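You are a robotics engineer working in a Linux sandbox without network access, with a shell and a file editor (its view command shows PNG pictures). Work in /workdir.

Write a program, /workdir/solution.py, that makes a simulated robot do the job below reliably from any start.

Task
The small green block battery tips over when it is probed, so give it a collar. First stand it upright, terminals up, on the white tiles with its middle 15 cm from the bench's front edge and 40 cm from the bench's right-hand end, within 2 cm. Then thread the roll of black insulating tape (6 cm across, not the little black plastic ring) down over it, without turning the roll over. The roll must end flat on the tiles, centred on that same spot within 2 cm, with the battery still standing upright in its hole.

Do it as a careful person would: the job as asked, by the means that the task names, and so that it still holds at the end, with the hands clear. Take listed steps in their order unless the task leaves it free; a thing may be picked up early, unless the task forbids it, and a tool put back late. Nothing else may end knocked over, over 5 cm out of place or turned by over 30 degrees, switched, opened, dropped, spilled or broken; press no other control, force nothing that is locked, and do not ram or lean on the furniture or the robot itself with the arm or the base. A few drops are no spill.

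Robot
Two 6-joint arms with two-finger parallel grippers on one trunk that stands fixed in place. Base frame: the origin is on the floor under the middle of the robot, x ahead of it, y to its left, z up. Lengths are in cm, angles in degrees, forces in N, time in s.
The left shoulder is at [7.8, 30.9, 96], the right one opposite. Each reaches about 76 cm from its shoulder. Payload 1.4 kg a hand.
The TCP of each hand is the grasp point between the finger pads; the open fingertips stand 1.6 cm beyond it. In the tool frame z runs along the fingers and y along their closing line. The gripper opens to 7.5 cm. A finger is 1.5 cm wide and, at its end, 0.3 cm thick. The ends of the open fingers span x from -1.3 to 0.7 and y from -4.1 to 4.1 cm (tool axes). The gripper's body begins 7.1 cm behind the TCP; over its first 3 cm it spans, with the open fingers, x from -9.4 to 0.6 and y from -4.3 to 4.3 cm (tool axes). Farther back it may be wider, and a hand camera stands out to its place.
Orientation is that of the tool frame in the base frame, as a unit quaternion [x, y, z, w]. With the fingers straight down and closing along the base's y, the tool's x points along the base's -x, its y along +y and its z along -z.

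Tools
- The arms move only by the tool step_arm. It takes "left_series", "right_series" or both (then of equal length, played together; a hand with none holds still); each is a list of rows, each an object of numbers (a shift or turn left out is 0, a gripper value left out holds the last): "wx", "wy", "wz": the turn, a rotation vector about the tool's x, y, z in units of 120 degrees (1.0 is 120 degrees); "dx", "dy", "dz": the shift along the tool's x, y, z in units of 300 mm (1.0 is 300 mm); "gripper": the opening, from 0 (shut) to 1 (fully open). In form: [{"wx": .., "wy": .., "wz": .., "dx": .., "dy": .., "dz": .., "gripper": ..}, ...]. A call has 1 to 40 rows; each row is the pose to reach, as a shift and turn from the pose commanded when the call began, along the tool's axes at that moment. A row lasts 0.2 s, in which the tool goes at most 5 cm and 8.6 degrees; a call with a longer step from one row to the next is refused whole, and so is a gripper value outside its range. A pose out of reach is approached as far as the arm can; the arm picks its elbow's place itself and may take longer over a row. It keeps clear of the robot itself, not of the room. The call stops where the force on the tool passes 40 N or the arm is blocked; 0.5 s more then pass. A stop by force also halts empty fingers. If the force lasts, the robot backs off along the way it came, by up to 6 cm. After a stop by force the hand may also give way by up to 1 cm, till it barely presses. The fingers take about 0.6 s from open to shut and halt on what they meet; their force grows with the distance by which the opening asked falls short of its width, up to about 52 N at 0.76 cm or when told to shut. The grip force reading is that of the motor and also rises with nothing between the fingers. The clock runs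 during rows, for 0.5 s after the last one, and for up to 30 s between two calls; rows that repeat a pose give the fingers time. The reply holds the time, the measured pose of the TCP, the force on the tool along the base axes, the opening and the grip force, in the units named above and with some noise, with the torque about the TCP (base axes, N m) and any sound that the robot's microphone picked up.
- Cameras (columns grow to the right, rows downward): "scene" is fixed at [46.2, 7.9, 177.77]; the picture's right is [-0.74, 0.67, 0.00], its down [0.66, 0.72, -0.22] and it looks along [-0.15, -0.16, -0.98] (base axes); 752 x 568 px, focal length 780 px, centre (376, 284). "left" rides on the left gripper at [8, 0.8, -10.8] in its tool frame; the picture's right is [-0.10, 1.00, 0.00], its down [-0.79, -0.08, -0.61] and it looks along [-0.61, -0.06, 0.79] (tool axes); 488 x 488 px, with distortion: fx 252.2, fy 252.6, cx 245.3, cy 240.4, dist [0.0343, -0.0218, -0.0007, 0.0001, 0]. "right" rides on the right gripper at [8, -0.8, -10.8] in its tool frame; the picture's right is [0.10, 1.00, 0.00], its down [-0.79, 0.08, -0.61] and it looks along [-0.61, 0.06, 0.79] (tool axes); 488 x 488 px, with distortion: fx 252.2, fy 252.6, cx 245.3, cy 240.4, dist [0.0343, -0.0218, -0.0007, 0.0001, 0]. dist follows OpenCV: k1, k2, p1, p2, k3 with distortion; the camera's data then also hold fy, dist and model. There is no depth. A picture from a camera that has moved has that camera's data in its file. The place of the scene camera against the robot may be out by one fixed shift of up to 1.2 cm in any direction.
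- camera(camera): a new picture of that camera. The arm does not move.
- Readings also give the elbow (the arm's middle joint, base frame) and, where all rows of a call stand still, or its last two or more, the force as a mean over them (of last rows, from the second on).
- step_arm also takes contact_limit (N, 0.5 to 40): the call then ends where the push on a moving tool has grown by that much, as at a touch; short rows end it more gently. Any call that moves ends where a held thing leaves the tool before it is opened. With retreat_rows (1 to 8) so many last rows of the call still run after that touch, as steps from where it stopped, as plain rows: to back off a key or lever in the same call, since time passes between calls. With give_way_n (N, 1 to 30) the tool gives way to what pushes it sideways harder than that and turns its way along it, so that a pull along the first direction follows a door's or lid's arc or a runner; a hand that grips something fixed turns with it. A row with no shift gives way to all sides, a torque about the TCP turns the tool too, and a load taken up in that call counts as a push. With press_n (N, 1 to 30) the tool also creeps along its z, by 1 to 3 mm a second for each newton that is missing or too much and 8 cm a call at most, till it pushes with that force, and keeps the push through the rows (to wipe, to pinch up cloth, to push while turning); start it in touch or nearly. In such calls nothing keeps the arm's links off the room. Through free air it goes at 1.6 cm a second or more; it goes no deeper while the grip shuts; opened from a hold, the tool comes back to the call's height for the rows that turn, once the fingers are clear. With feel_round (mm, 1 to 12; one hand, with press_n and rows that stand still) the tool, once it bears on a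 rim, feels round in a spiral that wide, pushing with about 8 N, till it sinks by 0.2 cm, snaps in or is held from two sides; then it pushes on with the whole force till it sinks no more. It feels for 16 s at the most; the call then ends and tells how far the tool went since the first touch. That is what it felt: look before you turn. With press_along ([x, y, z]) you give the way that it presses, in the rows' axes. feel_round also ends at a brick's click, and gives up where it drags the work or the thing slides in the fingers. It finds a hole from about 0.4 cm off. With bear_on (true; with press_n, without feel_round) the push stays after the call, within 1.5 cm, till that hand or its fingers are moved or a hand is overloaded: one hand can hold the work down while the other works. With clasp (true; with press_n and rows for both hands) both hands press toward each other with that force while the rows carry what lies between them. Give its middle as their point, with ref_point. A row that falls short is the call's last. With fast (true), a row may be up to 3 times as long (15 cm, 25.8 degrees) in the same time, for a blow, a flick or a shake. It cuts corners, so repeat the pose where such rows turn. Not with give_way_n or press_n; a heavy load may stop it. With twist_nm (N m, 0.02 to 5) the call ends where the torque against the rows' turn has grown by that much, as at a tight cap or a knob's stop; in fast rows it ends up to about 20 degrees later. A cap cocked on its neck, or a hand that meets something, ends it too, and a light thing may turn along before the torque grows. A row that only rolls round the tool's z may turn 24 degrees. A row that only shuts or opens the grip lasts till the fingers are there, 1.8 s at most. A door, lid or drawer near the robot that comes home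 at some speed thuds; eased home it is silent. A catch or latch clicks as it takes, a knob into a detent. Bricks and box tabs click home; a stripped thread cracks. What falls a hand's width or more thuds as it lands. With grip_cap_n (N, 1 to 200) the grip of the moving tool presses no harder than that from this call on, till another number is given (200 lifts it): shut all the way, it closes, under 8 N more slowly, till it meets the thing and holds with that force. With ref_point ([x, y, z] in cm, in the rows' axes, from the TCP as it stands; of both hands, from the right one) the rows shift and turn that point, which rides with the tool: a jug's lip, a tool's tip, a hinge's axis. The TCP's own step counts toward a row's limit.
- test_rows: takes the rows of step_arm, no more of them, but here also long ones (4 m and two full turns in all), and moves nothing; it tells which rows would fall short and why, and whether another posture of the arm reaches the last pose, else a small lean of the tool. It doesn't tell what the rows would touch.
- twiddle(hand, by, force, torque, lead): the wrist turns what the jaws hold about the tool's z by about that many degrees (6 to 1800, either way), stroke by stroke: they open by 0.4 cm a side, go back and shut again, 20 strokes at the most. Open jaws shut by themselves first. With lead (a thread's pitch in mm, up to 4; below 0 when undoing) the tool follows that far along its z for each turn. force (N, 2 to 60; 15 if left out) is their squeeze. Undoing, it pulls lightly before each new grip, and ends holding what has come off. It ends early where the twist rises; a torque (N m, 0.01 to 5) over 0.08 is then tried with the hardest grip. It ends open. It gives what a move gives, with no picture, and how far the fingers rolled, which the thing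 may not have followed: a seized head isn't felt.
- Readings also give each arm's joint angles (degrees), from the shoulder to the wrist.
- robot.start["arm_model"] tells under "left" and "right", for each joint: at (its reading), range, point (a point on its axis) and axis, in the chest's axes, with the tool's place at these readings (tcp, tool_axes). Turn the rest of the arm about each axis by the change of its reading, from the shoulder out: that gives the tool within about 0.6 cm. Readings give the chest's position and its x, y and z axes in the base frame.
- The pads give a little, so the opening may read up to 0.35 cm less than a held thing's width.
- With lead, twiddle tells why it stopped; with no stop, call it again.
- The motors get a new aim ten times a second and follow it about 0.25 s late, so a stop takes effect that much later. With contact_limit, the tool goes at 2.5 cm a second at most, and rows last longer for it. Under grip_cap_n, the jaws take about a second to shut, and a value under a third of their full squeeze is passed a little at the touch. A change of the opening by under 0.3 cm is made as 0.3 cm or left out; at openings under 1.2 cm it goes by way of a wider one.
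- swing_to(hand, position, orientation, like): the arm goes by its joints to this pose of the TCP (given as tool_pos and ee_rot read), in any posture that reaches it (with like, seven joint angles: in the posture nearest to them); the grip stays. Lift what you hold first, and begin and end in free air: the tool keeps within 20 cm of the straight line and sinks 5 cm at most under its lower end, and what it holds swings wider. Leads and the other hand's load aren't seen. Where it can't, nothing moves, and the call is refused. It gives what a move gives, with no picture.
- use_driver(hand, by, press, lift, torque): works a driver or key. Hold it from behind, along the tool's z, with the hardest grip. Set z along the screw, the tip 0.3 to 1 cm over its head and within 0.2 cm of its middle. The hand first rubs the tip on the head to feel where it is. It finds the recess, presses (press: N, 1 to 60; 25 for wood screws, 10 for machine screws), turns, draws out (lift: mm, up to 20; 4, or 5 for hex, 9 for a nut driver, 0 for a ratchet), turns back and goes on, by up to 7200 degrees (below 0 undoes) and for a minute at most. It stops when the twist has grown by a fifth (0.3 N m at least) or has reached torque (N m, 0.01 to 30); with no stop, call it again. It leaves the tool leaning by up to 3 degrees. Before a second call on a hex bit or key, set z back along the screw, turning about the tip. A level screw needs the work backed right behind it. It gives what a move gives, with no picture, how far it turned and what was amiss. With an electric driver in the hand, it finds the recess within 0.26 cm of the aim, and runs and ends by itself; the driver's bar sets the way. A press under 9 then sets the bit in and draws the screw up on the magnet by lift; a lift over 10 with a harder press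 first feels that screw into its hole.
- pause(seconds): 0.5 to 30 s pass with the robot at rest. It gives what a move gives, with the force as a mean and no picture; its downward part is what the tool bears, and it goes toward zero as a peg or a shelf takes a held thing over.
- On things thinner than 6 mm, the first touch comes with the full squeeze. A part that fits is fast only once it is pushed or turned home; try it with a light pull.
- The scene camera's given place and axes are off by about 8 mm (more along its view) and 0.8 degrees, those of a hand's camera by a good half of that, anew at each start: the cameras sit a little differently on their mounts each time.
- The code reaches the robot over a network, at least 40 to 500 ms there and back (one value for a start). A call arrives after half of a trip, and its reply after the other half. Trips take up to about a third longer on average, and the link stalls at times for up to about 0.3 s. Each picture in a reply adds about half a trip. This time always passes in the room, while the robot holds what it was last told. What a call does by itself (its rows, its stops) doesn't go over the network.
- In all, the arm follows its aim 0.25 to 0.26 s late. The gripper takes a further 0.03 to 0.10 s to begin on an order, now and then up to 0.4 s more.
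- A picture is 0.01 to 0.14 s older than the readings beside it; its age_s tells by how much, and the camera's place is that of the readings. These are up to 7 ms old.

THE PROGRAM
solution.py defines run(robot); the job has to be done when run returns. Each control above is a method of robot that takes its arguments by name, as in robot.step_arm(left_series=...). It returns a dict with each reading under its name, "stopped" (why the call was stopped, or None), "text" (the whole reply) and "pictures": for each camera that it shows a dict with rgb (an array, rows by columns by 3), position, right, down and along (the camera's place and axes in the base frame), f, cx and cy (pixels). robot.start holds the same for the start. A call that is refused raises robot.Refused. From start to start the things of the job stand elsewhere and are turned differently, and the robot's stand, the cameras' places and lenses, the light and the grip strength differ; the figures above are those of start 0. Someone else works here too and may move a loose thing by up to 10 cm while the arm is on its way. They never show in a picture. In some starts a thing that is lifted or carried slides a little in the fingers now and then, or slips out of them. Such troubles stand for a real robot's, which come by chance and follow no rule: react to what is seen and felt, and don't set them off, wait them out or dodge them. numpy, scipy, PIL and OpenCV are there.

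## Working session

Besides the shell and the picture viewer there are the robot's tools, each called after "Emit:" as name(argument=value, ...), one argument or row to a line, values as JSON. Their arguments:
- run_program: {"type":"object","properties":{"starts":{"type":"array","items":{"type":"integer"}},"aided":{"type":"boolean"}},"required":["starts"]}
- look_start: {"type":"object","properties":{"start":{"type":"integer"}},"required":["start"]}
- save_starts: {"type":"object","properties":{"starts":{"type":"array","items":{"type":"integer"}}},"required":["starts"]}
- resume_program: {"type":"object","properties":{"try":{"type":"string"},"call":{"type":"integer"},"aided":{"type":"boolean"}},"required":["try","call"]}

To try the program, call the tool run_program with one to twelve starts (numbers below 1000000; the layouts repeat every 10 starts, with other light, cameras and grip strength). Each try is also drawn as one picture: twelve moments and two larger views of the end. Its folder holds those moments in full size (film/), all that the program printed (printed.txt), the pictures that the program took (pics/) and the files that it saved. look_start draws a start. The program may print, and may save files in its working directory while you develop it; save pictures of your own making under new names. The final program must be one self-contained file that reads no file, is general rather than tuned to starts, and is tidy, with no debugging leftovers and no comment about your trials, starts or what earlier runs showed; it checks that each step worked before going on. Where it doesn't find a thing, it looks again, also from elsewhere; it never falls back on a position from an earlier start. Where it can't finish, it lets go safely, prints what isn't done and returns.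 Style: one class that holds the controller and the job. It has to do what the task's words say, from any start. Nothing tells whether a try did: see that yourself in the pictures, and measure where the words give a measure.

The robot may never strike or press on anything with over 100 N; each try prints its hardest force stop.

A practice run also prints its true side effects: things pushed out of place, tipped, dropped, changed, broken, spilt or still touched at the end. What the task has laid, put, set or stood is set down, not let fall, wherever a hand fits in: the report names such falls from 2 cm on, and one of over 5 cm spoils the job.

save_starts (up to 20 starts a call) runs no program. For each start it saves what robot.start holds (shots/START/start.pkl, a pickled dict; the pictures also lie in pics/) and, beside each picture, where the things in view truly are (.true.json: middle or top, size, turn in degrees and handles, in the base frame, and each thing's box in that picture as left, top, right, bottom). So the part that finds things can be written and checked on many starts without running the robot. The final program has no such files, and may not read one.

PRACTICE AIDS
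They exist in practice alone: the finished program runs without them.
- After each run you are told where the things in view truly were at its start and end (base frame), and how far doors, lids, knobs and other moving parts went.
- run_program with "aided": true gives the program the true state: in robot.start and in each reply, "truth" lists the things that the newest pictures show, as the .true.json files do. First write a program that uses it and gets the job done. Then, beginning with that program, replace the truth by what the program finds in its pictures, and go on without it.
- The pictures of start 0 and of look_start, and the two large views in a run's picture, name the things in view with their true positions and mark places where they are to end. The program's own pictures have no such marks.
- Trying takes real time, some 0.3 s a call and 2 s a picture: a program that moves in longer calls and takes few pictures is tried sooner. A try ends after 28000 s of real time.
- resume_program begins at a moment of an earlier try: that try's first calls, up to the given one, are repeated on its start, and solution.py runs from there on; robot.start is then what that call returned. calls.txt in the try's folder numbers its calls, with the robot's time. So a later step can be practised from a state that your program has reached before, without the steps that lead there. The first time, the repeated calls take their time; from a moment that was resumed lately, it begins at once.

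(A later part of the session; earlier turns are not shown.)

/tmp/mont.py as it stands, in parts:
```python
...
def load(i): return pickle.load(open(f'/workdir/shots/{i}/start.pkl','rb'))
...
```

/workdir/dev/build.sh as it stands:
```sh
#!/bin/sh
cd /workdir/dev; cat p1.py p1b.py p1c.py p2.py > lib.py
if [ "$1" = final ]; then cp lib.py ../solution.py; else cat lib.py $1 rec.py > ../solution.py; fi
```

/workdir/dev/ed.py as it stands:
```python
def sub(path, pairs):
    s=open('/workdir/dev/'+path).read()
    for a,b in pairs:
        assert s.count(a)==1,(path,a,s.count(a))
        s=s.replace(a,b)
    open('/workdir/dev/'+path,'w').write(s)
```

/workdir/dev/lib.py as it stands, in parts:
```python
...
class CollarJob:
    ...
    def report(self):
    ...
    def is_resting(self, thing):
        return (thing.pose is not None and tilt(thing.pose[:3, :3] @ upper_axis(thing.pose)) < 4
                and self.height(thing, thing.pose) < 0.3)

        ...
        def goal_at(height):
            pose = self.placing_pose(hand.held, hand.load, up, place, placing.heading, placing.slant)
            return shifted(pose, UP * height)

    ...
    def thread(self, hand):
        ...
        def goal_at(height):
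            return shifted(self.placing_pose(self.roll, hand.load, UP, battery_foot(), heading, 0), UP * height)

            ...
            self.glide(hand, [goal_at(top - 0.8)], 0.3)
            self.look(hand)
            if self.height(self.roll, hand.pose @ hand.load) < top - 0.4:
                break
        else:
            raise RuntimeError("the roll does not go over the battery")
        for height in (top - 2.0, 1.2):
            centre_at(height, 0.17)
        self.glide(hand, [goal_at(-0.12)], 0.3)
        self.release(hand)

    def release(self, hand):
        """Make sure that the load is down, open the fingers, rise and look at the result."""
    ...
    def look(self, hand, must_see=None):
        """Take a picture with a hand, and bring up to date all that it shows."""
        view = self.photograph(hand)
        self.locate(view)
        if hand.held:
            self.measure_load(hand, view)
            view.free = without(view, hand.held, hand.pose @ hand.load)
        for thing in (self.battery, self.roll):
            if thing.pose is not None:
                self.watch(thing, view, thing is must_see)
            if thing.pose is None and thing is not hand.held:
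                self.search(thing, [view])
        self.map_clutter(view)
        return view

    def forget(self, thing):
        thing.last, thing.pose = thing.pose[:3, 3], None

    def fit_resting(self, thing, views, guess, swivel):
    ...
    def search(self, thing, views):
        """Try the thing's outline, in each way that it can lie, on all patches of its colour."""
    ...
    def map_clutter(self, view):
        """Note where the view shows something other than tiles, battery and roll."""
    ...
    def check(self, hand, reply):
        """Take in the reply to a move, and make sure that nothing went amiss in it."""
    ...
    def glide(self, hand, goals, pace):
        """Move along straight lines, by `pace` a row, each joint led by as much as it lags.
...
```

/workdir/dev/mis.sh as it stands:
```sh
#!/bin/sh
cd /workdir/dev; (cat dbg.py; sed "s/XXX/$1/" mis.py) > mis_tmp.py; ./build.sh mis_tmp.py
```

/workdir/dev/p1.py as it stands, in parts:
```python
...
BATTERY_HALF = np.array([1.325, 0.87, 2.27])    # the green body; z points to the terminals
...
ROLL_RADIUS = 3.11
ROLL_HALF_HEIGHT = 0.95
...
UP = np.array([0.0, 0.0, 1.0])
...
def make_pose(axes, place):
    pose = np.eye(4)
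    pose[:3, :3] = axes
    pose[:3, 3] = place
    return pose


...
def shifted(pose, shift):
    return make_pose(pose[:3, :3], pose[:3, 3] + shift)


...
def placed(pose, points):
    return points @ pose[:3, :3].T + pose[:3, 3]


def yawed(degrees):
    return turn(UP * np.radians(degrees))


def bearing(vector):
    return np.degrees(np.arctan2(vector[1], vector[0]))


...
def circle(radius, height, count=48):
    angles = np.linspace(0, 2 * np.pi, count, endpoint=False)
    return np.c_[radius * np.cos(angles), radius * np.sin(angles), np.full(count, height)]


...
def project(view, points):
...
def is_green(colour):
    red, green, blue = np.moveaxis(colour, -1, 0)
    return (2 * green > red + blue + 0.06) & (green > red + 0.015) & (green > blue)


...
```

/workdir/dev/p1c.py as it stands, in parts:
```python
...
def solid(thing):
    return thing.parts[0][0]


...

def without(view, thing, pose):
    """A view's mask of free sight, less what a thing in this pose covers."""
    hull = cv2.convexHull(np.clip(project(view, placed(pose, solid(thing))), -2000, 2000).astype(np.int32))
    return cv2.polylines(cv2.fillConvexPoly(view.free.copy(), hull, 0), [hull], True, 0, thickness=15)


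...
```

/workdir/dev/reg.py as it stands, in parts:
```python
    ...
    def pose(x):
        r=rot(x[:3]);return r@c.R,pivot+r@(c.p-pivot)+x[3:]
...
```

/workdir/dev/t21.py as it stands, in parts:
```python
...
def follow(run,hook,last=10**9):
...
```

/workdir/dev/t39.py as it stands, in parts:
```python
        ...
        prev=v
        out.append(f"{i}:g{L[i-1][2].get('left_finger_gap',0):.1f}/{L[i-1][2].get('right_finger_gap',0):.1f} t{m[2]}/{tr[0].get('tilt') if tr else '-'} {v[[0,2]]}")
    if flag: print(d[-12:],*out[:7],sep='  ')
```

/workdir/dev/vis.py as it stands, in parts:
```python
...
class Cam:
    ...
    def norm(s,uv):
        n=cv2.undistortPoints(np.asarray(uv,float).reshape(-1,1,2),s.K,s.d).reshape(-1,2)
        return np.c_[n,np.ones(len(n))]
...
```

View /workdir/dev/m_a.png

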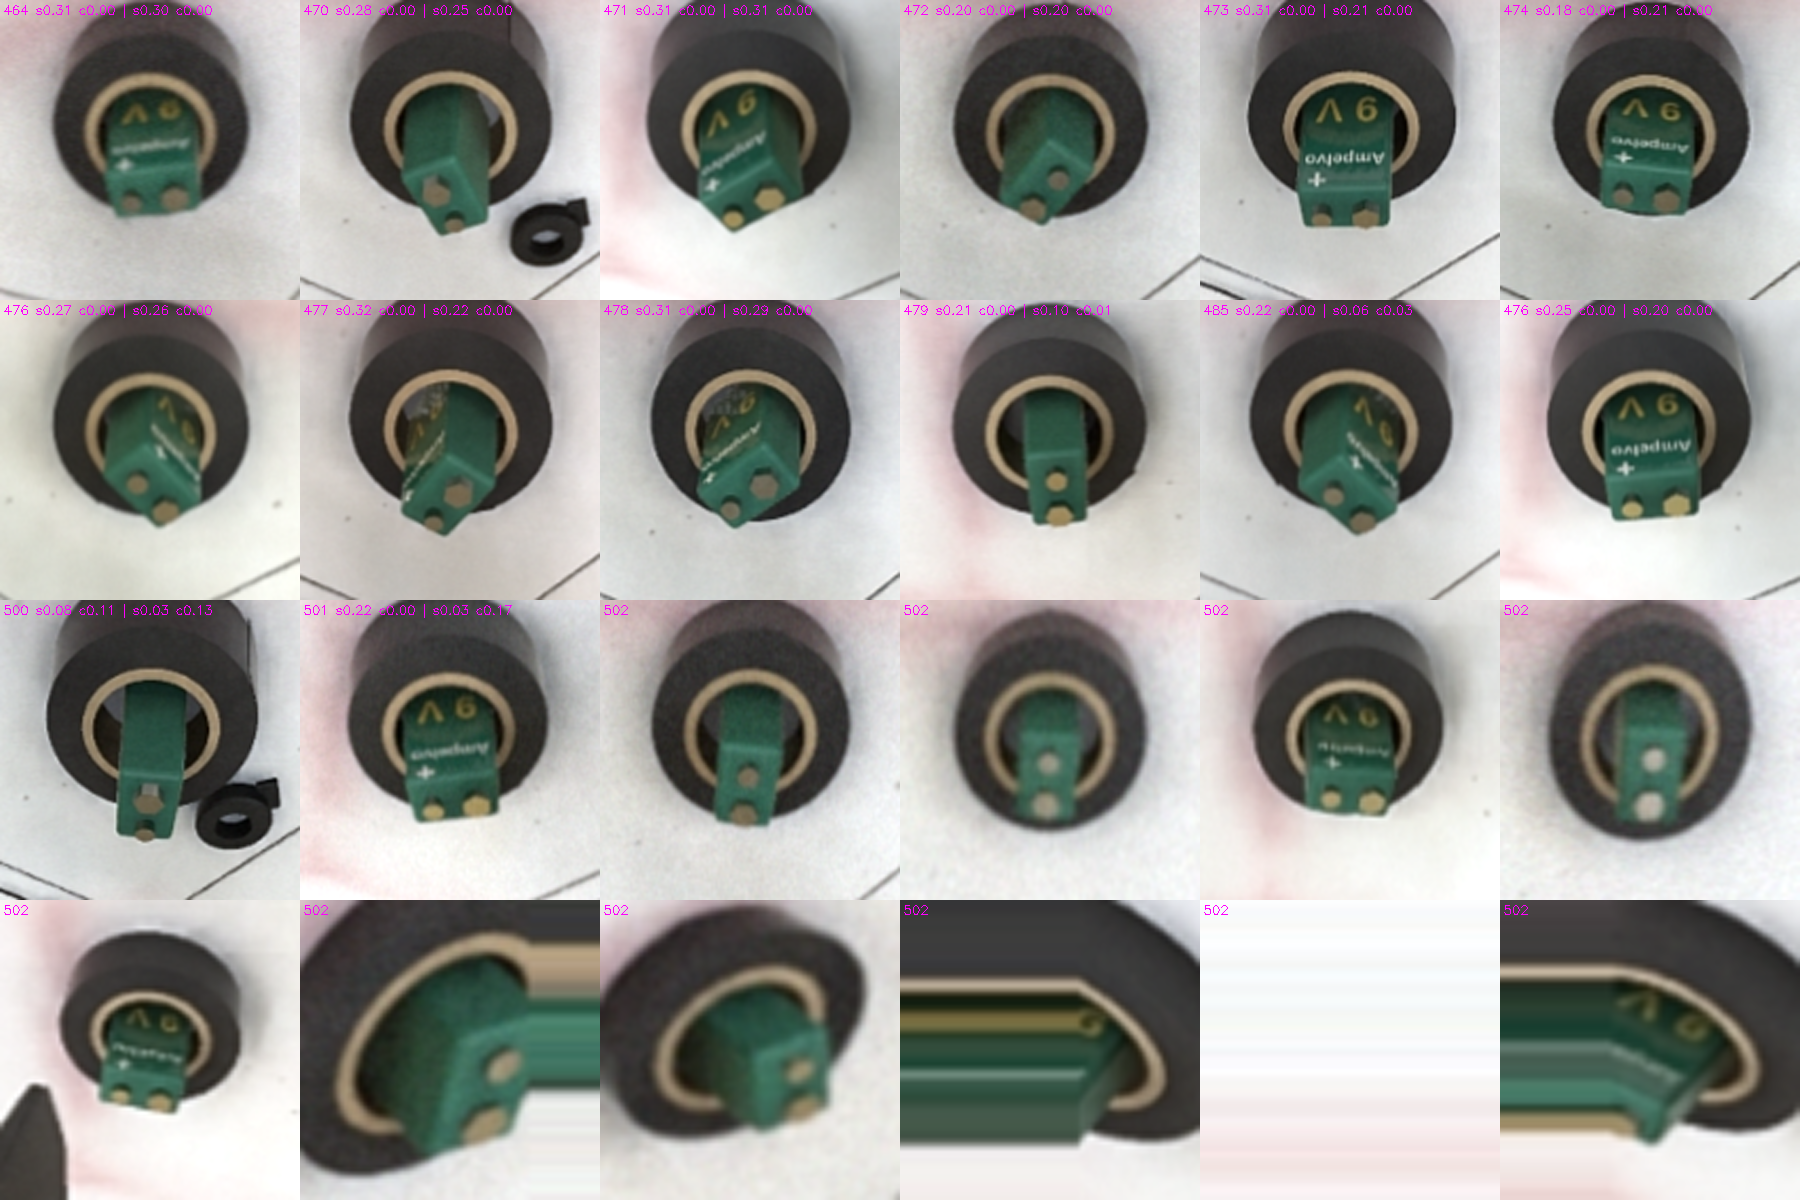

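```bash
cd /workdir/dev; python3 - <<'E'
from ed import sub
sub('p1c.py',[('''def without(view, thing, pose):
    """A view's mask of free sight, less what a thing in this pose covers."""
    hull = cv2.convexHull(np.clip(project(view, placed(pose, solid(thing))), -2000, 2000).astype(np.int32))
    return cv2.polylines(cv2.fillConvexPoly(view.free.copy(), hull, 0), [hull], True, 0, thickness=15)
''','''def covered(view, points, margin=0):
    """The pixels that the hull of these points covers, with a margin of so many pixels."""
    hull = cv2.convexHull(np.clip(project(view, points), -2000, 2000).astype(np.int32))
    mask = cv2.fillConvexPoly(np.zeros_like(view.free), hull, 1)
    return cv2.polylines(mask, [hull], True, 1, thickness=2 * margin + 1) > 0


def without(view, thing, pose):
    """A view's mask of free sight, less what a thing in this pose covers."""
    return view.free * ~covered(view, placed(pose, solid(thing)), 7)


def battery_in_hole(view, roll_pose):
    """The upright pose in the roll's hole that agrees best with the green in a view, and how well (0 to 1).

    Against the black tape the battery has no outline that could be fitted, so this goes by area.
    """
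    foot = roll_pose[:3, 3] - ROLL_HALF_HEIGHT * UP
    around = covered(view, foot + np.vstack([circle(ROLL_RADIUS, 0), circle(ROLL_RADIUS, 2 * BATTERY_HALF[2])]))
    green = cv2.morphologyEx(np.uint8(is_green(view.image) & around), cv2.MORPH_CLOSE, np.ones((7, 7), np.uint8)) > 0
    upper_part = BATTERY_HALF * np.array(list(itertools.product((-1, 1), (-1, 1), (-0.3, 1))))

    def agreement(pose):
        shape = covered(view, placed(pose, upper_part))
        return (shape & green).sum() / max((shape | green).sum(), 1)

    best = max((make_pose(yawed(yaw), foot + BATTERY_HALF * UP) for yaw in range(0, 180, 10)), key=agreement)
    return best, agreement(best)
''')])
E
./build.sh dbg.py; grep -n "def make_view" -A25 p1.py; grep -n "def project" -A14 p1.py; cat > t54.py <<'E'
from replay import *
R=pickle.load(open('collared.pkl','rb'))
import time
for run,i,v,rp,bp,bench in R:
    t=time.process_time();P,a=battery_in_hole(v,rp);t=time.process_time()-t
    neg=max(battery_in_hole(v,shifted(rp,yawed(k)[:,0]*4))[1] for k in range(0,360,45))
    print(run,i,f"dist {np.linalg.norm(v.pose[:3,3]-rp[:3,3]):.0f} a {a:.2f} neg {neg:.2f} yaw {bearing(P[:3,0])%180:.0f} {'' if bp is None else round(bearing(bp[:3,0])%180)} {t:.2f}s")
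E
python3 t54.py
```

```text
148:def make_view(picture):
149-    """A picture with the tiles' white scaled to 1, its lens, its pose and a mask of what is in free sight."""
150-    rgb = picture["rgb"].astype(np.float32)
151-    paleness = rgb.min(axis=2)
152-    white = np.median(rgb[paleness >= np.percentile(paleness, 80)], axis=0)
153-    lens = np.array([[picture["f"], 0, picture["cx"]],
154-                     [0, picture.get("fy", picture["f"]), picture["cy"]], [0, 0, 1]], float)
155-    axes = square_up([picture["right"], picture["down"], picture["along"]])
156-    return SimpleNamespace(image=rgb / white, lens=lens, dist=np.array(picture.get("dist", np.zeros(5)), float),
157-                           pose=make_pose(axes, picture["position"]), free=np.ones_like(paleness))
158-
159-
160-def seen_from(view, pose, **changes):
161-    return SimpleNamespace(**{**vars(view), "pose": pose, **changes})
162-
163-
164-def project(view, points):
165-    local = (points - view.pose[:3, 3]) @ view.pose[:3, :3]
166-    depth = np.maximum(local[..., 2], 1e-2)
167-    x, y = local[..., 0] / depth, local[..., 1] / depth
168-    k1, k2, p1, p2, k3 = view.dist
169-    r2 = np.minimum(x * x + y * y, 2.5)
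170-    scale = 1 + r2 * (k1 + r2 * (k2 + r2 * k3))
171-    bent = np.stack([x * scale + 2 * p1 * x * y + p2 * (r2 + 2 * x * x),
172-                     y * scale + 2 * p2 * x * y + p1 * (r2 + 2 * y * y)], axis=-1)
173-    return bent * view.lens.diagonal()[:2] + view.lens[:2, 2]
164:def project(view, points):
165-    local = (points - view.pose[:3, 3]) @ view.pose[:3, :3]
166-    depth = np.maximum(local[..., 2], 1e-2)
167-    x, y = local[..., 0] / depth, local[..., 1] / depth
168-    k1, k2, p1, p2, k3 = view.dist
169-    r2 = np.minimum(x * x + y * y, 2.5)
170-    scale = 1 + r2 * (k1 + r2 * (k2 + r2 * k3))
171-    bent = np.stack([x * scale + 2 * p1 * x * y + p2 * (r2 + 2 * x * x),
172-                     y * scale + 2 * p2 * x * y + p1 * (r2 + 2 * y * y)], axis=-1)
173-    return bent * view.lens.diagonal()[:2] + view.lens[:2, 2]
174-
175-
176-def sight_lines(view, pixels):
177-    """Directions through these pixels in the camera's axes, with depth 1."""
178-    flat = cv2.undistortPoints(np.array(pixels, float).reshape(-1, 1, 2), view.lens, view.dist)
015_start464 78 dist 20 a 0.82 neg 0.06 yaw 100 119 0.02s
015_start470 98 dist 21 a 0.88 neg 0.14 yaw 60 61 0.03s
015_start471 83 dist 20 a 0.83 neg 0.12 yaw 80 89 0.02s
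015_start472 85 dist 21 a 0.85 neg 0.04 yaw 0 0 0.02s
015_start473 74 dist 19 a 0.87 neg 0.12 yaw 130 135 0.02s
015_start474 71 dist 21 a 0.86 neg 0.07 yaw 120 120 0.02s
015_start476 80 dist 21 a 0.79 neg 0.05 yaw 100 91 0.02s
015_start477 77 dist 20 a 0.83 neg 0.08 yaw 10 1 0.02s
015_start478 66 dist 21 a 0.86 neg 0.05 yaw 170 165 0.01s
015_start479 85 dist 21 a 0.78 neg 0.10 yaw 120 135 0.01s
015_start485 73 dist 20 a 0.85 neg 0.11 yaw 70 75 0.01s
016_start476 67 dist 20 a 0.84 neg 0.10 yaw 50 59 0.01s
016_start480 74 dist 19 a 0.86 neg 0.14 yaw 60 59 0.05s
016_start481 85 dist 20 a 0.82 neg 0.10 yaw 60 61 0.01s
016_start482 77 dist 21 a 0.83 neg 0.06 yaw 10 180 0.01s
016_start483 73 dist 20 a 0.88 neg 0.12 yaw 130 135 0.01s
016_start484 80 dist 20 a 0.84 neg 0.09 yaw 120 134 0.01s
016_start486 81 dist 21 a 0.84 neg 0.10 yaw 80 74 0.01s
016_start487 72 dist 21 a 0.88 neg 0.12 yaw 40 29 0.05s
016_start488 80 dist 21 a 0.88 neg 0.07 yaw 170 165 0.01s
016_start489 82 dist 20 a 0.87 neg 0.08 yaw 140 136 0.01s
016_start490 79 dist 19 a 0.85 neg 0.15 yaw 50 60 0.01s
016_start495 81 dist 20 a 0.86 neg 0.14 yaw 50 59 0.02s
020_start500 65 dist 19 a 0.87 neg 0.14 yaw 30 61 0.01s
020_start501 60 dist 21 a 0.84 neg 0.11 yaw 50 60 0.01s
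020_start502 68 dist 21 a 0.85 neg 0.05 yaw 30  0.01s
020_start502 71 dist 32 a 0.92 neg 0.04 yaw 30  0.02s
020_start502 76 dist 29 a 0.91 neg 0.09 yaw 40  0.01s
020_start502 81 dist 32 a 0.92 neg 0.02 yaw 30  0.01s
020_start502 86 dist 34 a 0.90 neg 0.10 yaw 30  0.02s
020_start502 89 dist 35 a 0.89 neg 0.09 yaw 30  0.01s
020_start502 92 dist 41 a 0.87 neg 0.11 yaw 30  0.01s
020_start502 95 dist 39 a 0.85 neg 0.15 yaw 10  0.01s
020_start502 98 dist 43 a 0.00 neg 0.00 yaw 0  0.01s
020_start502 101 dist 45 a 0.86 neg 0.15 yaw 20  0.01s
020_start502 104 dist 50 a 0.00 neg 0.00 yaw 0  0.01s
020_start502 107 dist 59 a 0.00 neg 0.00 yaw 0  0.01s
020_start503 67 dist 20 a 0.90 neg 0.16 yaw 130  0.04s
```

```bash
cd /workdir/dev; python3 - <<'E'
from ed import sub
sub('p1c.py',[('''    green = cv2.morphologyEx(np.uint8(is_green(view.image) & around), cv2.MORPH_CLOSE, np.ones((7, 7), np.uint8)) > 0
''','''    green = is_green(cv2.GaussianBlur(view.image, (0, 0), 0.7)) & around
    green = cv2.morphologyEx(green.astype(np.uint8), cv2.MORPH_CLOSE, np.ones((7, 7), np.uint8)) > 0
''')])
sub('p2.py',[('''                self.search(thing, [view])
        self.map_clutter(view)
''','''                self.search(thing, [view])
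        if self.battery.pose is None and not hand.held and self.is_resting(self.roll):
            pose, agreement = battery_in_hole(view, self.roll.pose)
            if agreement > 0.65:
                self.battery.pose = pose
        self.map_clutter(view)
'''),
('''        self.glide(hand, [goal_at(-0.12)], 0.3)
        self.release(hand)
''','''        self.glide(hand, [goal_at(-0.12)], 0.3)
        self.release(hand)
        self.look(hand, must_see=self.battery)
''')])
E
./mis.sh dropA; awk 'length>120' lib.py; python3 t54.py | awk '{print $6}' | sort -n | tr '\n' ' '
cat > t55.py <<'E'
# the stop text alone counts as a slip, and the fall is noted
from t21 import *
L=pickle.load(open('/workdir/runs/018_start605/log.pkl','rb'))
j=follow('018_start605',lambda *a:None,59)
h=j.hands['right'];print(h.held.name,h.gap)
q=dict(L[58][2]);q['right_finger_gap']=3.6;q['stopped']='stopped in row 21 (right hand): the held thing left the tool; the commanded pose is now the measured one'
try: j.check(h,q)
except RuntimeError as e: print(e,h.held,j.roll.fall)
j.report()
E
python3 t55.py
```

```text
0.00 0.00 0.00 0.78 0.79 0.82 0.83 0.83 0.83 0.83 0.83 0.84 0.84 0.84 0.84 0.84 0.85 0.86 0.86 0.86 0.86 0.86 0.86 0.86 0.87 0.87 0.88 0.88 0.88 0.88 0.89 0.89 0.89 0.89 0.90 0.91 0.91 0.92 roll of tape 5.94
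the roll of tape has slipped out of the fingers None 5.850799223194215
Not done: the battery stands on its spot, but the roll is not known to lie around it.
Not sure: the roll fell on the way, and may have turned over.
```

Emit:
run_program(
  starts=[502,504,505],
  aided=true,
)

```text
start 502: the program ran to its end; ended at 164 s after 65 calls; force stops 0; side effects: none; picture: runs/021_start502/film.png
truly, at the start (base frame, cm): green block battery middle [40.5, 6.6, 82.0], turned -177.0 degrees; insulating tape middle [34.3, -8.2, 80.5], turned -59.0 degrees; black plastic ring middle [40.4, 12.0, 80.0], turned -90.0 degrees; black test probe middle [58.3, 0.1, 80.2], turned 91.0 degrees; black test lead middle [58.8, -30.8, 79.9]; soldering iron cord middle [62.3, 45.3, 80.5]; red test probe middle [61.9, -1.4, 80.2], turned 87.0 degrees; blue test lead middle [61.5, -31.3, 79.9]; blue rag middle [67.9, 43.0, 81.0], its own corners [[71.0, 49.2, 79.7], [79.5, 37.4, 81.7], [69.2, 40.5, 83.4], [57.6, 53.6, 80.0]], 27% lying open
truly, at the end (base frame, cm): green block battery middle [44.9, -9.1, 82.0], turned -149.0 degrees; tiled bench top [73.8, 25.5, 79.6], turned -90.0 degrees; insulating tape middle [44.7, -9.2, 80.5], turned -59.0 degrees; black plastic ring middle [40.4, 12.0, 80.0], turned -90.0 degrees; black test lead middle [58.8, -30.8, 79.9]; blue test lead middle [61.5, -31.3, 79.9]; soldering iron cord middle [62.3, 45.3, 80.5]; blue rag middle [67.9, 43.0, 81.0], its own corners [[71.0, 49.2, 79.7], [79.5, 37.4, 81.7], [69.2, 40.5, 83.4], [57.6, 53.6, 80.0]], 27% lying open
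truly, parts that move: multimeter range dial turns from -120 (shut) to 80 (open) degrees: 0 at the start, 0 to 0 on the way, 0 at the end; multimeter zero knob turns from -90 (shut) to 90 (open) degrees: -60 at the start, -60 to -60 on the way, -60 at the end
staged: roll let fall around the battery from 3.7
gap 1.66
Setback: the roll of tape has slipped out of the fingers.
Done: the battery stands on its spot, with the roll flat around it.
Not sure: the roll fell on the way, and may have turned over.

start 504: the program ran to its end; ended at 197 s after 83 calls; force stops 0; side effects: none; picture: runs/021_start504/film.png
truly, at the start (base frame, cm): green block battery middle [51.9, 15.5, 82.0], turned -53.0 degrees; tiled bench top [83.8, 25.5, 79.6], turned -90.0 degrees; insulating tape middle [46.6, -4.1, 80.5], turned -75.0 degrees; black plastic ring middle [56.6, 22.6, 80.0], turned -90.0 degrees
truly, at the end (base frame, cm): green block battery middle [54.7, -9.2, 82.0], turned -61.0 degrees; tiled bench top [83.8, 25.5, 79.6], turned -90.0 degrees; insulating tape middle [54.6, -9.2, 80.5], turned -82.0 degrees; black plastic ring middle [56.6, 22.6, 80.0], turned -90.0 degrees
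truly, parts that move: multimeter range dial turns from -120 (shut) to 80 (open) degrees: 0 at the start, 0 to 0 on the way, 0 at the end
Setback: the roll of tape is no longer as it was.
staged: roll let fall around the battery from 2.5
gap 2.58
Setback: the roll of tape has slipped out of the fingers.
Done: the battery stands on its spot, with the roll flat around it.

start 505: the program ran to its end; ended at 158 s after 77 calls; force stops 0; side effects: none; picture: runs/021_start505/film.png
truly, at the start (base frame, cm): green block battery middle [51.4, 10.5, 82.0], turned -84.0 degrees; insulating tape middle [45.2, 6.8, 80.5], turned 72.0 degrees; black plastic ring middle [51.6, 30.3, 80.0], turned -90.0 degrees; black test probe middle [63.3, 0.1, 80.2], turned 91.0 degrees
truly, at the end (base frame, cm): green block battery middle [50.0, -9.5, 82.0], turned -135.0 degrees; tiled bench top [78.8, 25.5, 79.6], turned -90.0 degrees; insulating tape middle [49.8, -9.3, 80.5], turned 65.0 degrees; black test lead middle [63.8, -30.8, 79.9]; blue test lead middle [66.5, -31.3, 79.9]; soldering iron cord middle [67.3, 45.3, 80.5]
truly, parts that move: multimeter range dial turns from -120 (shut) to 80 (open) degrees: 0 at the start, 0 to 0 on the way, 0 at the end; multimeter zero knob turns from -90 (shut) to 90 (open) degrees: -60 at the start, -60 to -60 on the way, -60 at the end
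Setback: the roll of tape is no longer as it was.
staged: roll let fall around the battery from 3.7
gap 2.54
Setback: the roll of tape has slipped out of the fingers.
Done: the battery stands on its spot, with the roll flat around it.
Not sure: the roll fell on the way, and may have turned over.
```

```bash
cd /workdir; cat > solution.py <<'E'
def run(robot):
    r = robot.camera(camera="scene")
    print([t for t in r.get("truth", []) if "tape" in str(t) or "battery" in str(t)])
    print([l for l in robot.start["text"].split("\n") if l.startswith("right")])
E
```

```text
(no output)
```

Emit:
resume_program(
  try="017_start605",
  call=60,
  aided=true,
)

```text
start 605: the program ran to its end; ended at 118 s after 1 calls; force stops 0; side effects: tape is still touched; picture: runs/022_start605/film.png
truly, at the start (base frame, cm): green block battery middle [51.4, 10.5, 82.0], turned -84.0 degrees; insulating tape middle [45.2, 6.8, 80.5], turned 72.0 degrees; black plastic ring middle [51.6, 30.3, 80.0], turned -90.0 degrees; black test probe middle [63.3, 0.1, 80.2], turned 91.0 degrees
truly, at the end (base frame, cm): green block battery middle [49.6, -9.1, 82.0], turned -135.0 degrees; tiled bench top [78.8, 25.5, 79.6], turned -90.0 degrees; insulating tape middle [50.8, 2.5, 81.6], turned 69.0 degrees; black test probe middle [63.3, 0.1, 80.2], turned 91.0 degrees; red test probe middle [66.9, -1.4, 80.2], turned 87.0 degrees; black plastic ring middle [51.6, 30.3, 80.0], turned -90.0 degrees; black test lead middle [63.8, -30.8, 79.9]; blue test lead middle [66.5, -31.3, 79.9]; green main board middle [90.0, -7.0, 83.4], turned -93.0 degrees; orange power board middle [90.5, -6.1, 81.2], turned -92.0 degrees; cream power strip middle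 [80.9, 30.3, 81.3], turned -147.0 degrees
[{'name': 'green block battery', 'centre': [49.6, -9.1, 82.0], 'size': [2.6, 1.8, 4.8], 'yaw': -135.0, 'tilt': 0, 'foot_top_z': [79.6, 84.4]}, {'name': 'insulating tape', 'centre': [50.8, 2.5, 81.6], 'size': [6.2, 6.2, 1.9], 'yaw': 69.0, 'tilt': 0, 'foot_top_z': [80.7, 82.6]}]
[]
```

```bash
cd /workdir/dev; ./build.sh final; cd ..; wc -l solution.py; awk 'length>120' solution.py; python3 -m pyflakes solution.py 2>&1 | head; grep -n "open(\|pickle\|truth\|trace\|import " solution.py; diff dev/bak/final_017.py solution.py; md5sum solution.py
```

```text
1393 solution.py
python3.13: No module named pyflakes
8:import itertools
9:from types import SimpleNamespace
11:import cv2
12:import numpy as np
13:from scipy.spatial.transform import Rotation
648a649,653
> def width(thing, load):
>     """How wide a thing is between the fingers, with this pose in the tool's frame."""
>     return np.ptp(placed(load, solid(thing))[:, 1])
> 
> 
668a674,680
> def covered(view, points, margin=0):
>     """The pixels that the hull of these points covers, with a margin of so many pixels."""
>     hull = cv2.convexHull(np.clip(project(view, points), -2000, 2000).astype(np.int32))
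>     mask = cv2.fillConvexPoly(np.zeros_like(view.free), hull, 1)
>     return cv2.polylines(mask, [hull], True, 1, thickness=2 * margin + 1) > 0
> 
> 
671,672c683,702
<     hull = cv2.convexHull(np.clip(project(view, placed(pose, solid(thing))), -2000, 2000).astype(np.int32))
<     return cv2.polylines(cv2.fillConvexPoly(view.free.copy(), hull, 0), [hull], True, 0, thickness=15)
---
>     return view.free * ~covered(view, placed(pose, solid(thing)), 7)
> 
> 
> def battery_in_hole(view, roll_pose):
>     """The upright pose in the roll's hole that agrees best with the green in a view, and how well (0 to 1).
> 
>     Against the black tape the battery has no outline that could be fitted, so this goes by area.
>     """
>     foot = roll_pose[:3, 3] - ROLL_HALF_HEIGHT * UP
>     around = covered(view, foot + np.vstack([circle(ROLL_RADIUS, 0), circle(ROLL_RADIUS, 2 * BATTERY_HALF[2])]))
>     green = is_green(cv2.GaussianBlur(view.image, (0, 0), 0.7)) & around
>     green = cv2.morphologyEx(green.astype(np.uint8), cv2.MORPH_CLOSE, np.ones((7, 7), np.uint8)) > 0
>     upper_part = BATTERY_HALF * np.array(list(itertools.product((-1, 1), (-1, 1), (-0.3, 1))))
> 
>     def agreement(pose):
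>         shape = covered(view, placed(pose, upper_part))
>         return (shape & green).sum() / max((shape | green).sum(), 1)
> 
>     best = max((make_pose(yawed(yaw), foot + BATTERY_HALF * UP) for yaw in range(0, 180, 10)), key=agreement)
>     return best, agreement(best)
833c863
<         if abs(hand.gap - np.ptp(placed(load, solid(thing))[:, 1]) + 0.15) > 0.55:
---
>         if abs(hand.gap - width(thing, load) + 0.15) > 0.55:
891a922
>         self.look(hand, must_see=self.battery)
953c984
<         return min(np.ptp(placed(load, solid(thing))[:, 1]) + 2.6, FULL_OPENING)
---
>         return min(width(thing, load) + 2.6, FULL_OPENING)
1144a1176,1179
>         if self.battery.pose is None and not hand.held and self.is_resting(self.roll):
>             pose, agreement = battery_in_hole(view, self.roll.pose)
>             if agreement > 0.65:
>                 self.battery.pose = pose
1250c1285
<         if hand.held and hand.gap < 1.1:
---
>         if hand.held and (hand.gap < 0.55 * width(hand.held, hand.load) or "left the tool" in str(reply["stopped"])):
459fb45fd37f7c9937ad4f2401b799e5  solution.py
```

Emit:
run_program(
  starts=[710,711,712,713,714,715,716,717,718,719],
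)

```text
start 710: the program ran to its end; ended at 180 s after 83 calls; force stops 0; side effects: none; picture: runs/023_start710/film.png
truly, at the start (base frame, cm): green block battery middle [45.4, 1.9, 82.0], turned 59.0 degrees; insulating tape middle [43.2, -19.6, 80.5], turned -95.0 degrees; black plastic ring middle [56.6, 7.4, 80.0], turned -90.0 degrees; black test lead middle [68.8, -20.8, 79.9]
truly, at the end (base frame, cm): green block battery middle [55.0, 1.0, 82.0], turned 60.0 degrees; tiled bench top [83.8, 35.5, 79.6], turned -90.0 degrees; insulating tape middle [55.1, 1.1, 80.5], turned -81.0 degrees
truly, parts that move: multimeter range dial turns from -120 (shut) to 80 (open) degrees: 0 at the start, 0 to 0 on the way, 0 at the end; multimeter zero knob turns from -90 (shut) to 90 (open) degrees: -60 at the start, -60 to -60 on the way, -60 at the end
Setback: the roll of tape is no longer as it was.
Done: the battery stands on its spot, with the roll flat around it.

start 711: the program ran to its end; ended at 227 s after 106 calls; force stops 0; side effects: none; picture: runs/023_start711/film.png
truly, at the start (base frame, cm): green block battery middle [43.3, 22.8, 82.0], turned -79.0 degrees; insulating tape middle [56.6, 4.9, 80.5], turned 99.0 degrees; black plastic ring middle [51.6, 29.6, 80.0], turned -90.0 degrees; black test probe middle [63.3, 5.1, 80.2], turned 91.0 degrees; red test probe middle [66.9, 3.6, 80.2], turned 87.0 degrees
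truly, at the end (base frame, cm): green block battery middle [50.0, -3.7, 82.0], turned -120.0 degrees; tiled bench top [78.8, 30.5, 79.6], turned -90.0 degrees; insulating tape middle [50.1, -3.6, 80.5], turned 100.0 degrees; black plastic ring middle [51.6, 29.6, 80.0], turned -90.0 degrees; black test lead middle [63.8, -25.8, 79.9]; blue test lead middle [66.5, -26.3, 79.9]
truly, parts that move: multimeter range dial turns from -120 (shut) to 80 (open) degrees: 0 at the start, 0 to 0 on the way, 0 at the end; multimeter zero knob turns from -90 (shut) to 90 (open) degrees: -60 at the start, -60 to -60 on the way, -60 at the end
Setback: the roll of tape has slipped out of the fingers.
Done: the battery stands on its spot, with the roll flat around it.
Not sure: the roll fell on the way, and may have turned over.

start 712: the program ran to its end; ended at 179 s after 81 calls; force stops 0; side effects: none; picture: runs/023_start712/film.png
truly, at the start (base frame, cm): green block battery middle [40.5, 6.6, 82.0], turned -177.0 degrees; insulating tape middle [34.3, -8.2, 80.5], turned -59.0 degrees; black plastic ring middle [40.4, 12.0, 80.0], turned -90.0 degrees; black test probe middle [58.3, 0.1, 80.2], turned 91.0 degrees; black test lead middle [58.8, -30.8, 79.9]; red test probe middle [61.9, -1.4, 80.2], turned 87.0 degrees; blue test lead middle [61.5, -31.3, 79.9]
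truly, at the end (base frame, cm): green block battery middle [44.8, -9.2, 82.0], turned 180.0 degrees; tiled bench top [73.8, 25.5, 79.6], turned -90.0 degrees; insulating tape middle [44.8, -9.3, 80.5], turned -60.0 degrees; black plastic ring middle [40.4, 12.0, 80.0], turned -90.0 degrees; black test lead middle [58.8, -30.8, 79.9]; blue test lead middle [61.5, -31.3, 79.9]; soldering iron cord middle [62.3, 45.3, 80.5]; blue rag middle [67.9, 43.0, 81.0], its own corners [[71.0, 49.2, 79.7], [79.5, 37.4, 81.7], [69.2, 40.5, 83.4], [57.6, 53.6, 80.0]], 27% lying open
truly, parts that move: multimeter range dial turns from -120 (shut) to 80 (open) degrees: 0 at the start, 0 to 0 on the way, 0 at the end; multimeter zero knob turns from -90 (shut) to 90 (open) degrees: -60 at the start, -60 to -60 on the way, -60 at the end
Setback: the roll of tape is no longer as it was.
Done: the battery stands on its spot, with the roll flat around it.

start 713: the program ran to its end; ended at 242 s after 102 calls; force stops 0; side effects: none; picture: runs/023_start713/film.png
truly, at the start (base frame, cm): green block battery middle [42.6, 25.2, 82.0], turned -49.0 degrees; tiled bench top [83.8, 35.5, 79.6], turned -90.0 degrees; insulating tape middle [53.0, -13.5, 80.5], turned 96.0 degrees; black plastic ring middle [49.8, 22.0, 80.0], turned -90.0 degrees; black test lead middle [68.8, -20.8, 79.9]
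truly, at the end (base frame, cm): green block battery middle [54.5, 0.8, 82.0], turned -44.0 degrees; tiled bench top [83.8, 35.5, 79.6], turned -90.0 degrees; insulating tape middle [54.5, 0.8, 80.5], turned 91.0 degrees; black plastic ring middle [49.8, 22.0, 80.0], turned -90.0 degrees
truly, parts that move: multimeter range dial turns from -120 (shut) to 80 (open) degrees: 0 at the start, 0 to 0 on the way, 0 at the end; multimeter zero knob turns from -90 (shut) to 90 (open) degrees: -60 at the start, -60 to -60 on the way, -60 at the end; desoldering pump plunger slides from 0 (shut) to 85 (open) mm: -0 at the start, -0 to -0 on the way, -0 at the end
Setback: the roll of tape is no longer as it was.
Done: the battery stands on its spot, with the roll flat around it.

start 714: the program ran to its end; ended at 239 s after 108 calls; force stops 0; side effects: none; picture: runs/023_start714/film.png
truly, at the start (base frame, cm): green block battery middle [51.9, 15.5, 82.0], turned -53.0 degrees; insulating tape middle [46.6, -4.1, 80.5], turned -75.0 degrees; black test probe middle [68.3, 0.1, 80.2], turned 91.0 degrees
truly, at the end (base frame, cm): green block battery middle [54.8, -9.1, 82.0], turned -60.0 degrees; tiled bench top [83.8, 25.5, 79.6], turned -90.0 degrees; insulating tape middle [54.8, -9.1, 80.5], turned -75.0 degrees; black plastic ring middle [56.6, 22.6, 80.0], turned -90.0 degrees
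truly, parts that move: multimeter range dial turns from -120 (shut) to 80 (open) degrees: 0 at the start, 0 to 0 on the way, 0 at the end
Setback: the roll of tape has slipped out of the fingers.
Setback: the roll of tape slid in the fingers as it was lifted.
Done: the battery stands on its spot, with the roll flat around it.
Not sure: the roll fell on the way, and may have turned over.

start 715: the program ran to its end; ended at 152 s after 78 calls; force stops 0; side effects: none; picture: runs/023_start715/film.png
truly, at the start (base frame, cm): green block battery middle [51.4, 10.5, 82.0], turned -84.0 degrees; tiled bench top [78.8, 25.5, 79.6], turned -90.0 degrees; insulating tape middle [45.2, 6.8, 80.5], turned 72.0 degrees; black plastic ring middle [51.6, 30.3, 80.0], turned -90.0 degrees; black test probe middle [63.3, 0.1, 80.2], turned 91.0 degrees; red test probe middle [66.9, -1.4, 80.2], turned 87.0 degrees; black test lead middle [63.8, -30.8, 79.9]
truly, at the end (base frame, cm): green block battery middle [49.9, -9.2, 82.0], turned -136.0 degrees; tiled bench top [78.8, 25.5, 79.6], turned -90.0 degrees; insulating tape middle [49.9, -9.2, 80.5], turned 72.0 degrees; black plastic ring middle [51.6, 30.3, 80.0], turned -90.0 degrees; black test lead middle [63.8, -30.8, 79.9]; blue test lead middle [66.5, -31.3, 79.9]
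truly, parts that move: multimeter range dial turns from -120 (shut) to 80 (open) degrees: 0 at the start, 0 to 0 on the way, 0 at the end; multimeter zero knob turns from -90 (shut) to 90 (open) degrees: -60 at the start, -60 to -60 on the way, -60 at the end
Done: the battery stands on its spot, with the roll flat around it.

start 716: the program ran to its end; ended at 180 s after 82 calls; force stops 0; side effects: none; picture: runs/023_start716/film.png
truly, at the start (base frame, cm): green block battery middle [45.4, 27.3, 82.0], turned -86.0 degrees; insulating tape middle [41.7, 9.0, 80.5], turned 104.0 degrees; black plastic ring middle [51.6, 31.7, 80.0], turned -90.0 degrees; black test probe middle [63.3, 5.1, 80.2], turned 91.0 degrees
truly, at the end (base frame, cm): green block battery middle [49.7, -4.0, 82.0], turned -106.0 degrees; tiled bench top [78.8, 30.5, 79.6], turned -90.0 degrees; insulating tape middle [49.8, -4.0, 80.5], turned 104.0 degrees; black plastic ring middle [51.6, 31.7, 80.0], turned -90.0 degrees; black test lead middle [63.8, -25.8, 79.9]; blue test lead middle [66.5, -26.3, 79.9]
truly, parts that move: multimeter range dial turns from -120 (shut) to 80 (open) degrees: 0 at the start, 0 to 0 on the way, 0 at the end; multimeter zero knob turns from -90 (shut) to 90 (open) degrees: -60 at the start, -60 to -60 on the way, -60 at the end
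Setback: the roll of tape is no longer as it was.
Done: the battery stands on its spot, with the roll flat around it.

start 717: the program ran to its end; ended at 141 s after 75 calls; force stops 0; side effects: none; picture: runs/023_start717/film.png
truly, at the start (base frame, cm): green block battery middle [56.0, 4.5, 82.0], turned 17.0 degrees; tiled bench top [78.8, 35.5, 79.6], turned -90.0 degrees; insulating tape middle [54.6, -11.6, 80.5], turned 153.0 degrees; black plastic ring middle [51.6, 16.0, 80.0], turned -90.0 degrees; black test probe middle [63.3, 10.1, 80.2], turned 91.0 degrees; red test probe middle [66.9, 8.6, 80.2], turned 87.0 degrees; black test lead middle [63.8, -20.8, 79.9]; blue test lead middle [66.5, -21.3, 79.9]
truly, at the end (base frame, cm): green block battery middle [49.8, 1.1, 82.0], turned 30.0 degrees; tiled bench top [78.8, 35.5, 79.6], turned -90.0 degrees; insulating tape middle [49.8, 1.1, 80.5], turned 152.0 degrees; black plastic ring middle [51.6, 16.0, 80.0], turned -90.0 degrees; black test lead middle [63.8, -20.8, 79.9]
truly, parts that move: multimeter range dial turns from -120 (shut) to 80 (open) degrees: 0 at the start, 0 to 0 on the way, 0 at the end; multimeter zero knob turns from -90 (shut) to 90 (open) degrees: -60 at the start, -60 to -60 on the way, -60 at the end; desoldering pump plunger slides from 0 (shut) to 85 (open) mm: -0 at the start, -0 to -0 on the way, -0 at the end
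Done: the battery stands on its spot, with the roll flat around it.

start 718: the program ran to its end; ended at 161 s after 81 calls; force stops 0; side effects: none; picture: runs/023_start718/film.png
truly, at the start (base frame, cm): green block battery middle [32.9, 2.8, 82.0], turned -7.0 degrees; tiled bench top [73.8, 30.5, 79.6], turned -90.0 degrees; insulating tape middle [39.6, -11.1, 80.5], turned 120.0 degrees; black plastic ring middle [51.4, 17.0, 80.0], turned -90.0 degrees; black test probe middle [58.3, 5.1, 80.2], turned 91.0 degrees; black test lead middle [58.8, -25.8, 79.9]; red test probe middle [61.9, 3.6, 80.2], turned 87.0 degrees; blue test lead middle [61.5, -26.3, 79.9]
truly, at the end (base frame, cm): green block battery middle [44.6, -3.9, 82.0], turned -15.0 degrees; tiled bench top [73.8, 30.5, 79.6], turned -90.0 degrees; insulating tape middle [44.7, -4.0, 80.5], turned 120.0 degrees; black plastic ring middle [51.4, 17.0, 80.0], turned -90.0 degrees; black test lead middle [58.8, -25.8, 79.9]; blue test lead middle [61.5, -26.3, 79.9]; soldering iron cord middle [62.3, 50.3, 80.5]
truly, parts that move: multimeter range dial turns from -120 (shut) to 80 (open) degrees: 0 at the start, 0 to 0 on the way, 0 at the end; multimeter zero knob turns from -90 (shut) to 90 (open) degrees: -60 at the start, -60 to -60 on the way, -60 at the end
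Done: the battery stands on its spot, with the roll flat around it.

start 719: the program ran to its end; ended at 222 s after 92 calls; force stops 0; side effects: none; picture: runs/023_start719/film.png
truly, at the start (base frame, cm): green block battery middle [45.2, 32.5, 82.0], turned 127.0 degrees; tiled bench top [78.8, 35.5, 79.6], turned -90.0 degrees; insulating tape middle [44.2, 9.0, 80.5], turned 102.0 degrees; black plastic ring middle [51.6, 36.5, 80.0], turned -90.0 degrees; black test probe middle [63.3, 10.1, 80.2], turned 91.0 degrees; red test probe middle [66.9, 8.6, 80.2], turned 87.0 degrees
truly, at the end (base frame, cm): green block battery middle [49.6, 0.8, 82.0], turned 135.0 degrees; tiled bench top [78.8, 35.5, 79.6], turned -90.0 degrees; insulating tape middle [49.7, 0.8, 80.5], turned 105.0 degrees; black plastic ring middle [51.6, 36.5, 80.0], turned -90.0 degrees; black test lead middle [63.8, -20.8, 79.9]
truly, parts that move: multimeter range dial turns from -120 (shut) to 80 (open) degrees: 0 at the start, 0 to 0 on the way, 0 at the end; multimeter zero knob turns from -90 (shut) to 90 (open) degrees: -60 at the start, -60 to -60 on the way, -60 at the end
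Setback: the battery slid in the fingers as it was lifted.
Done: the battery stands on its spot, with the roll flat around it.
```

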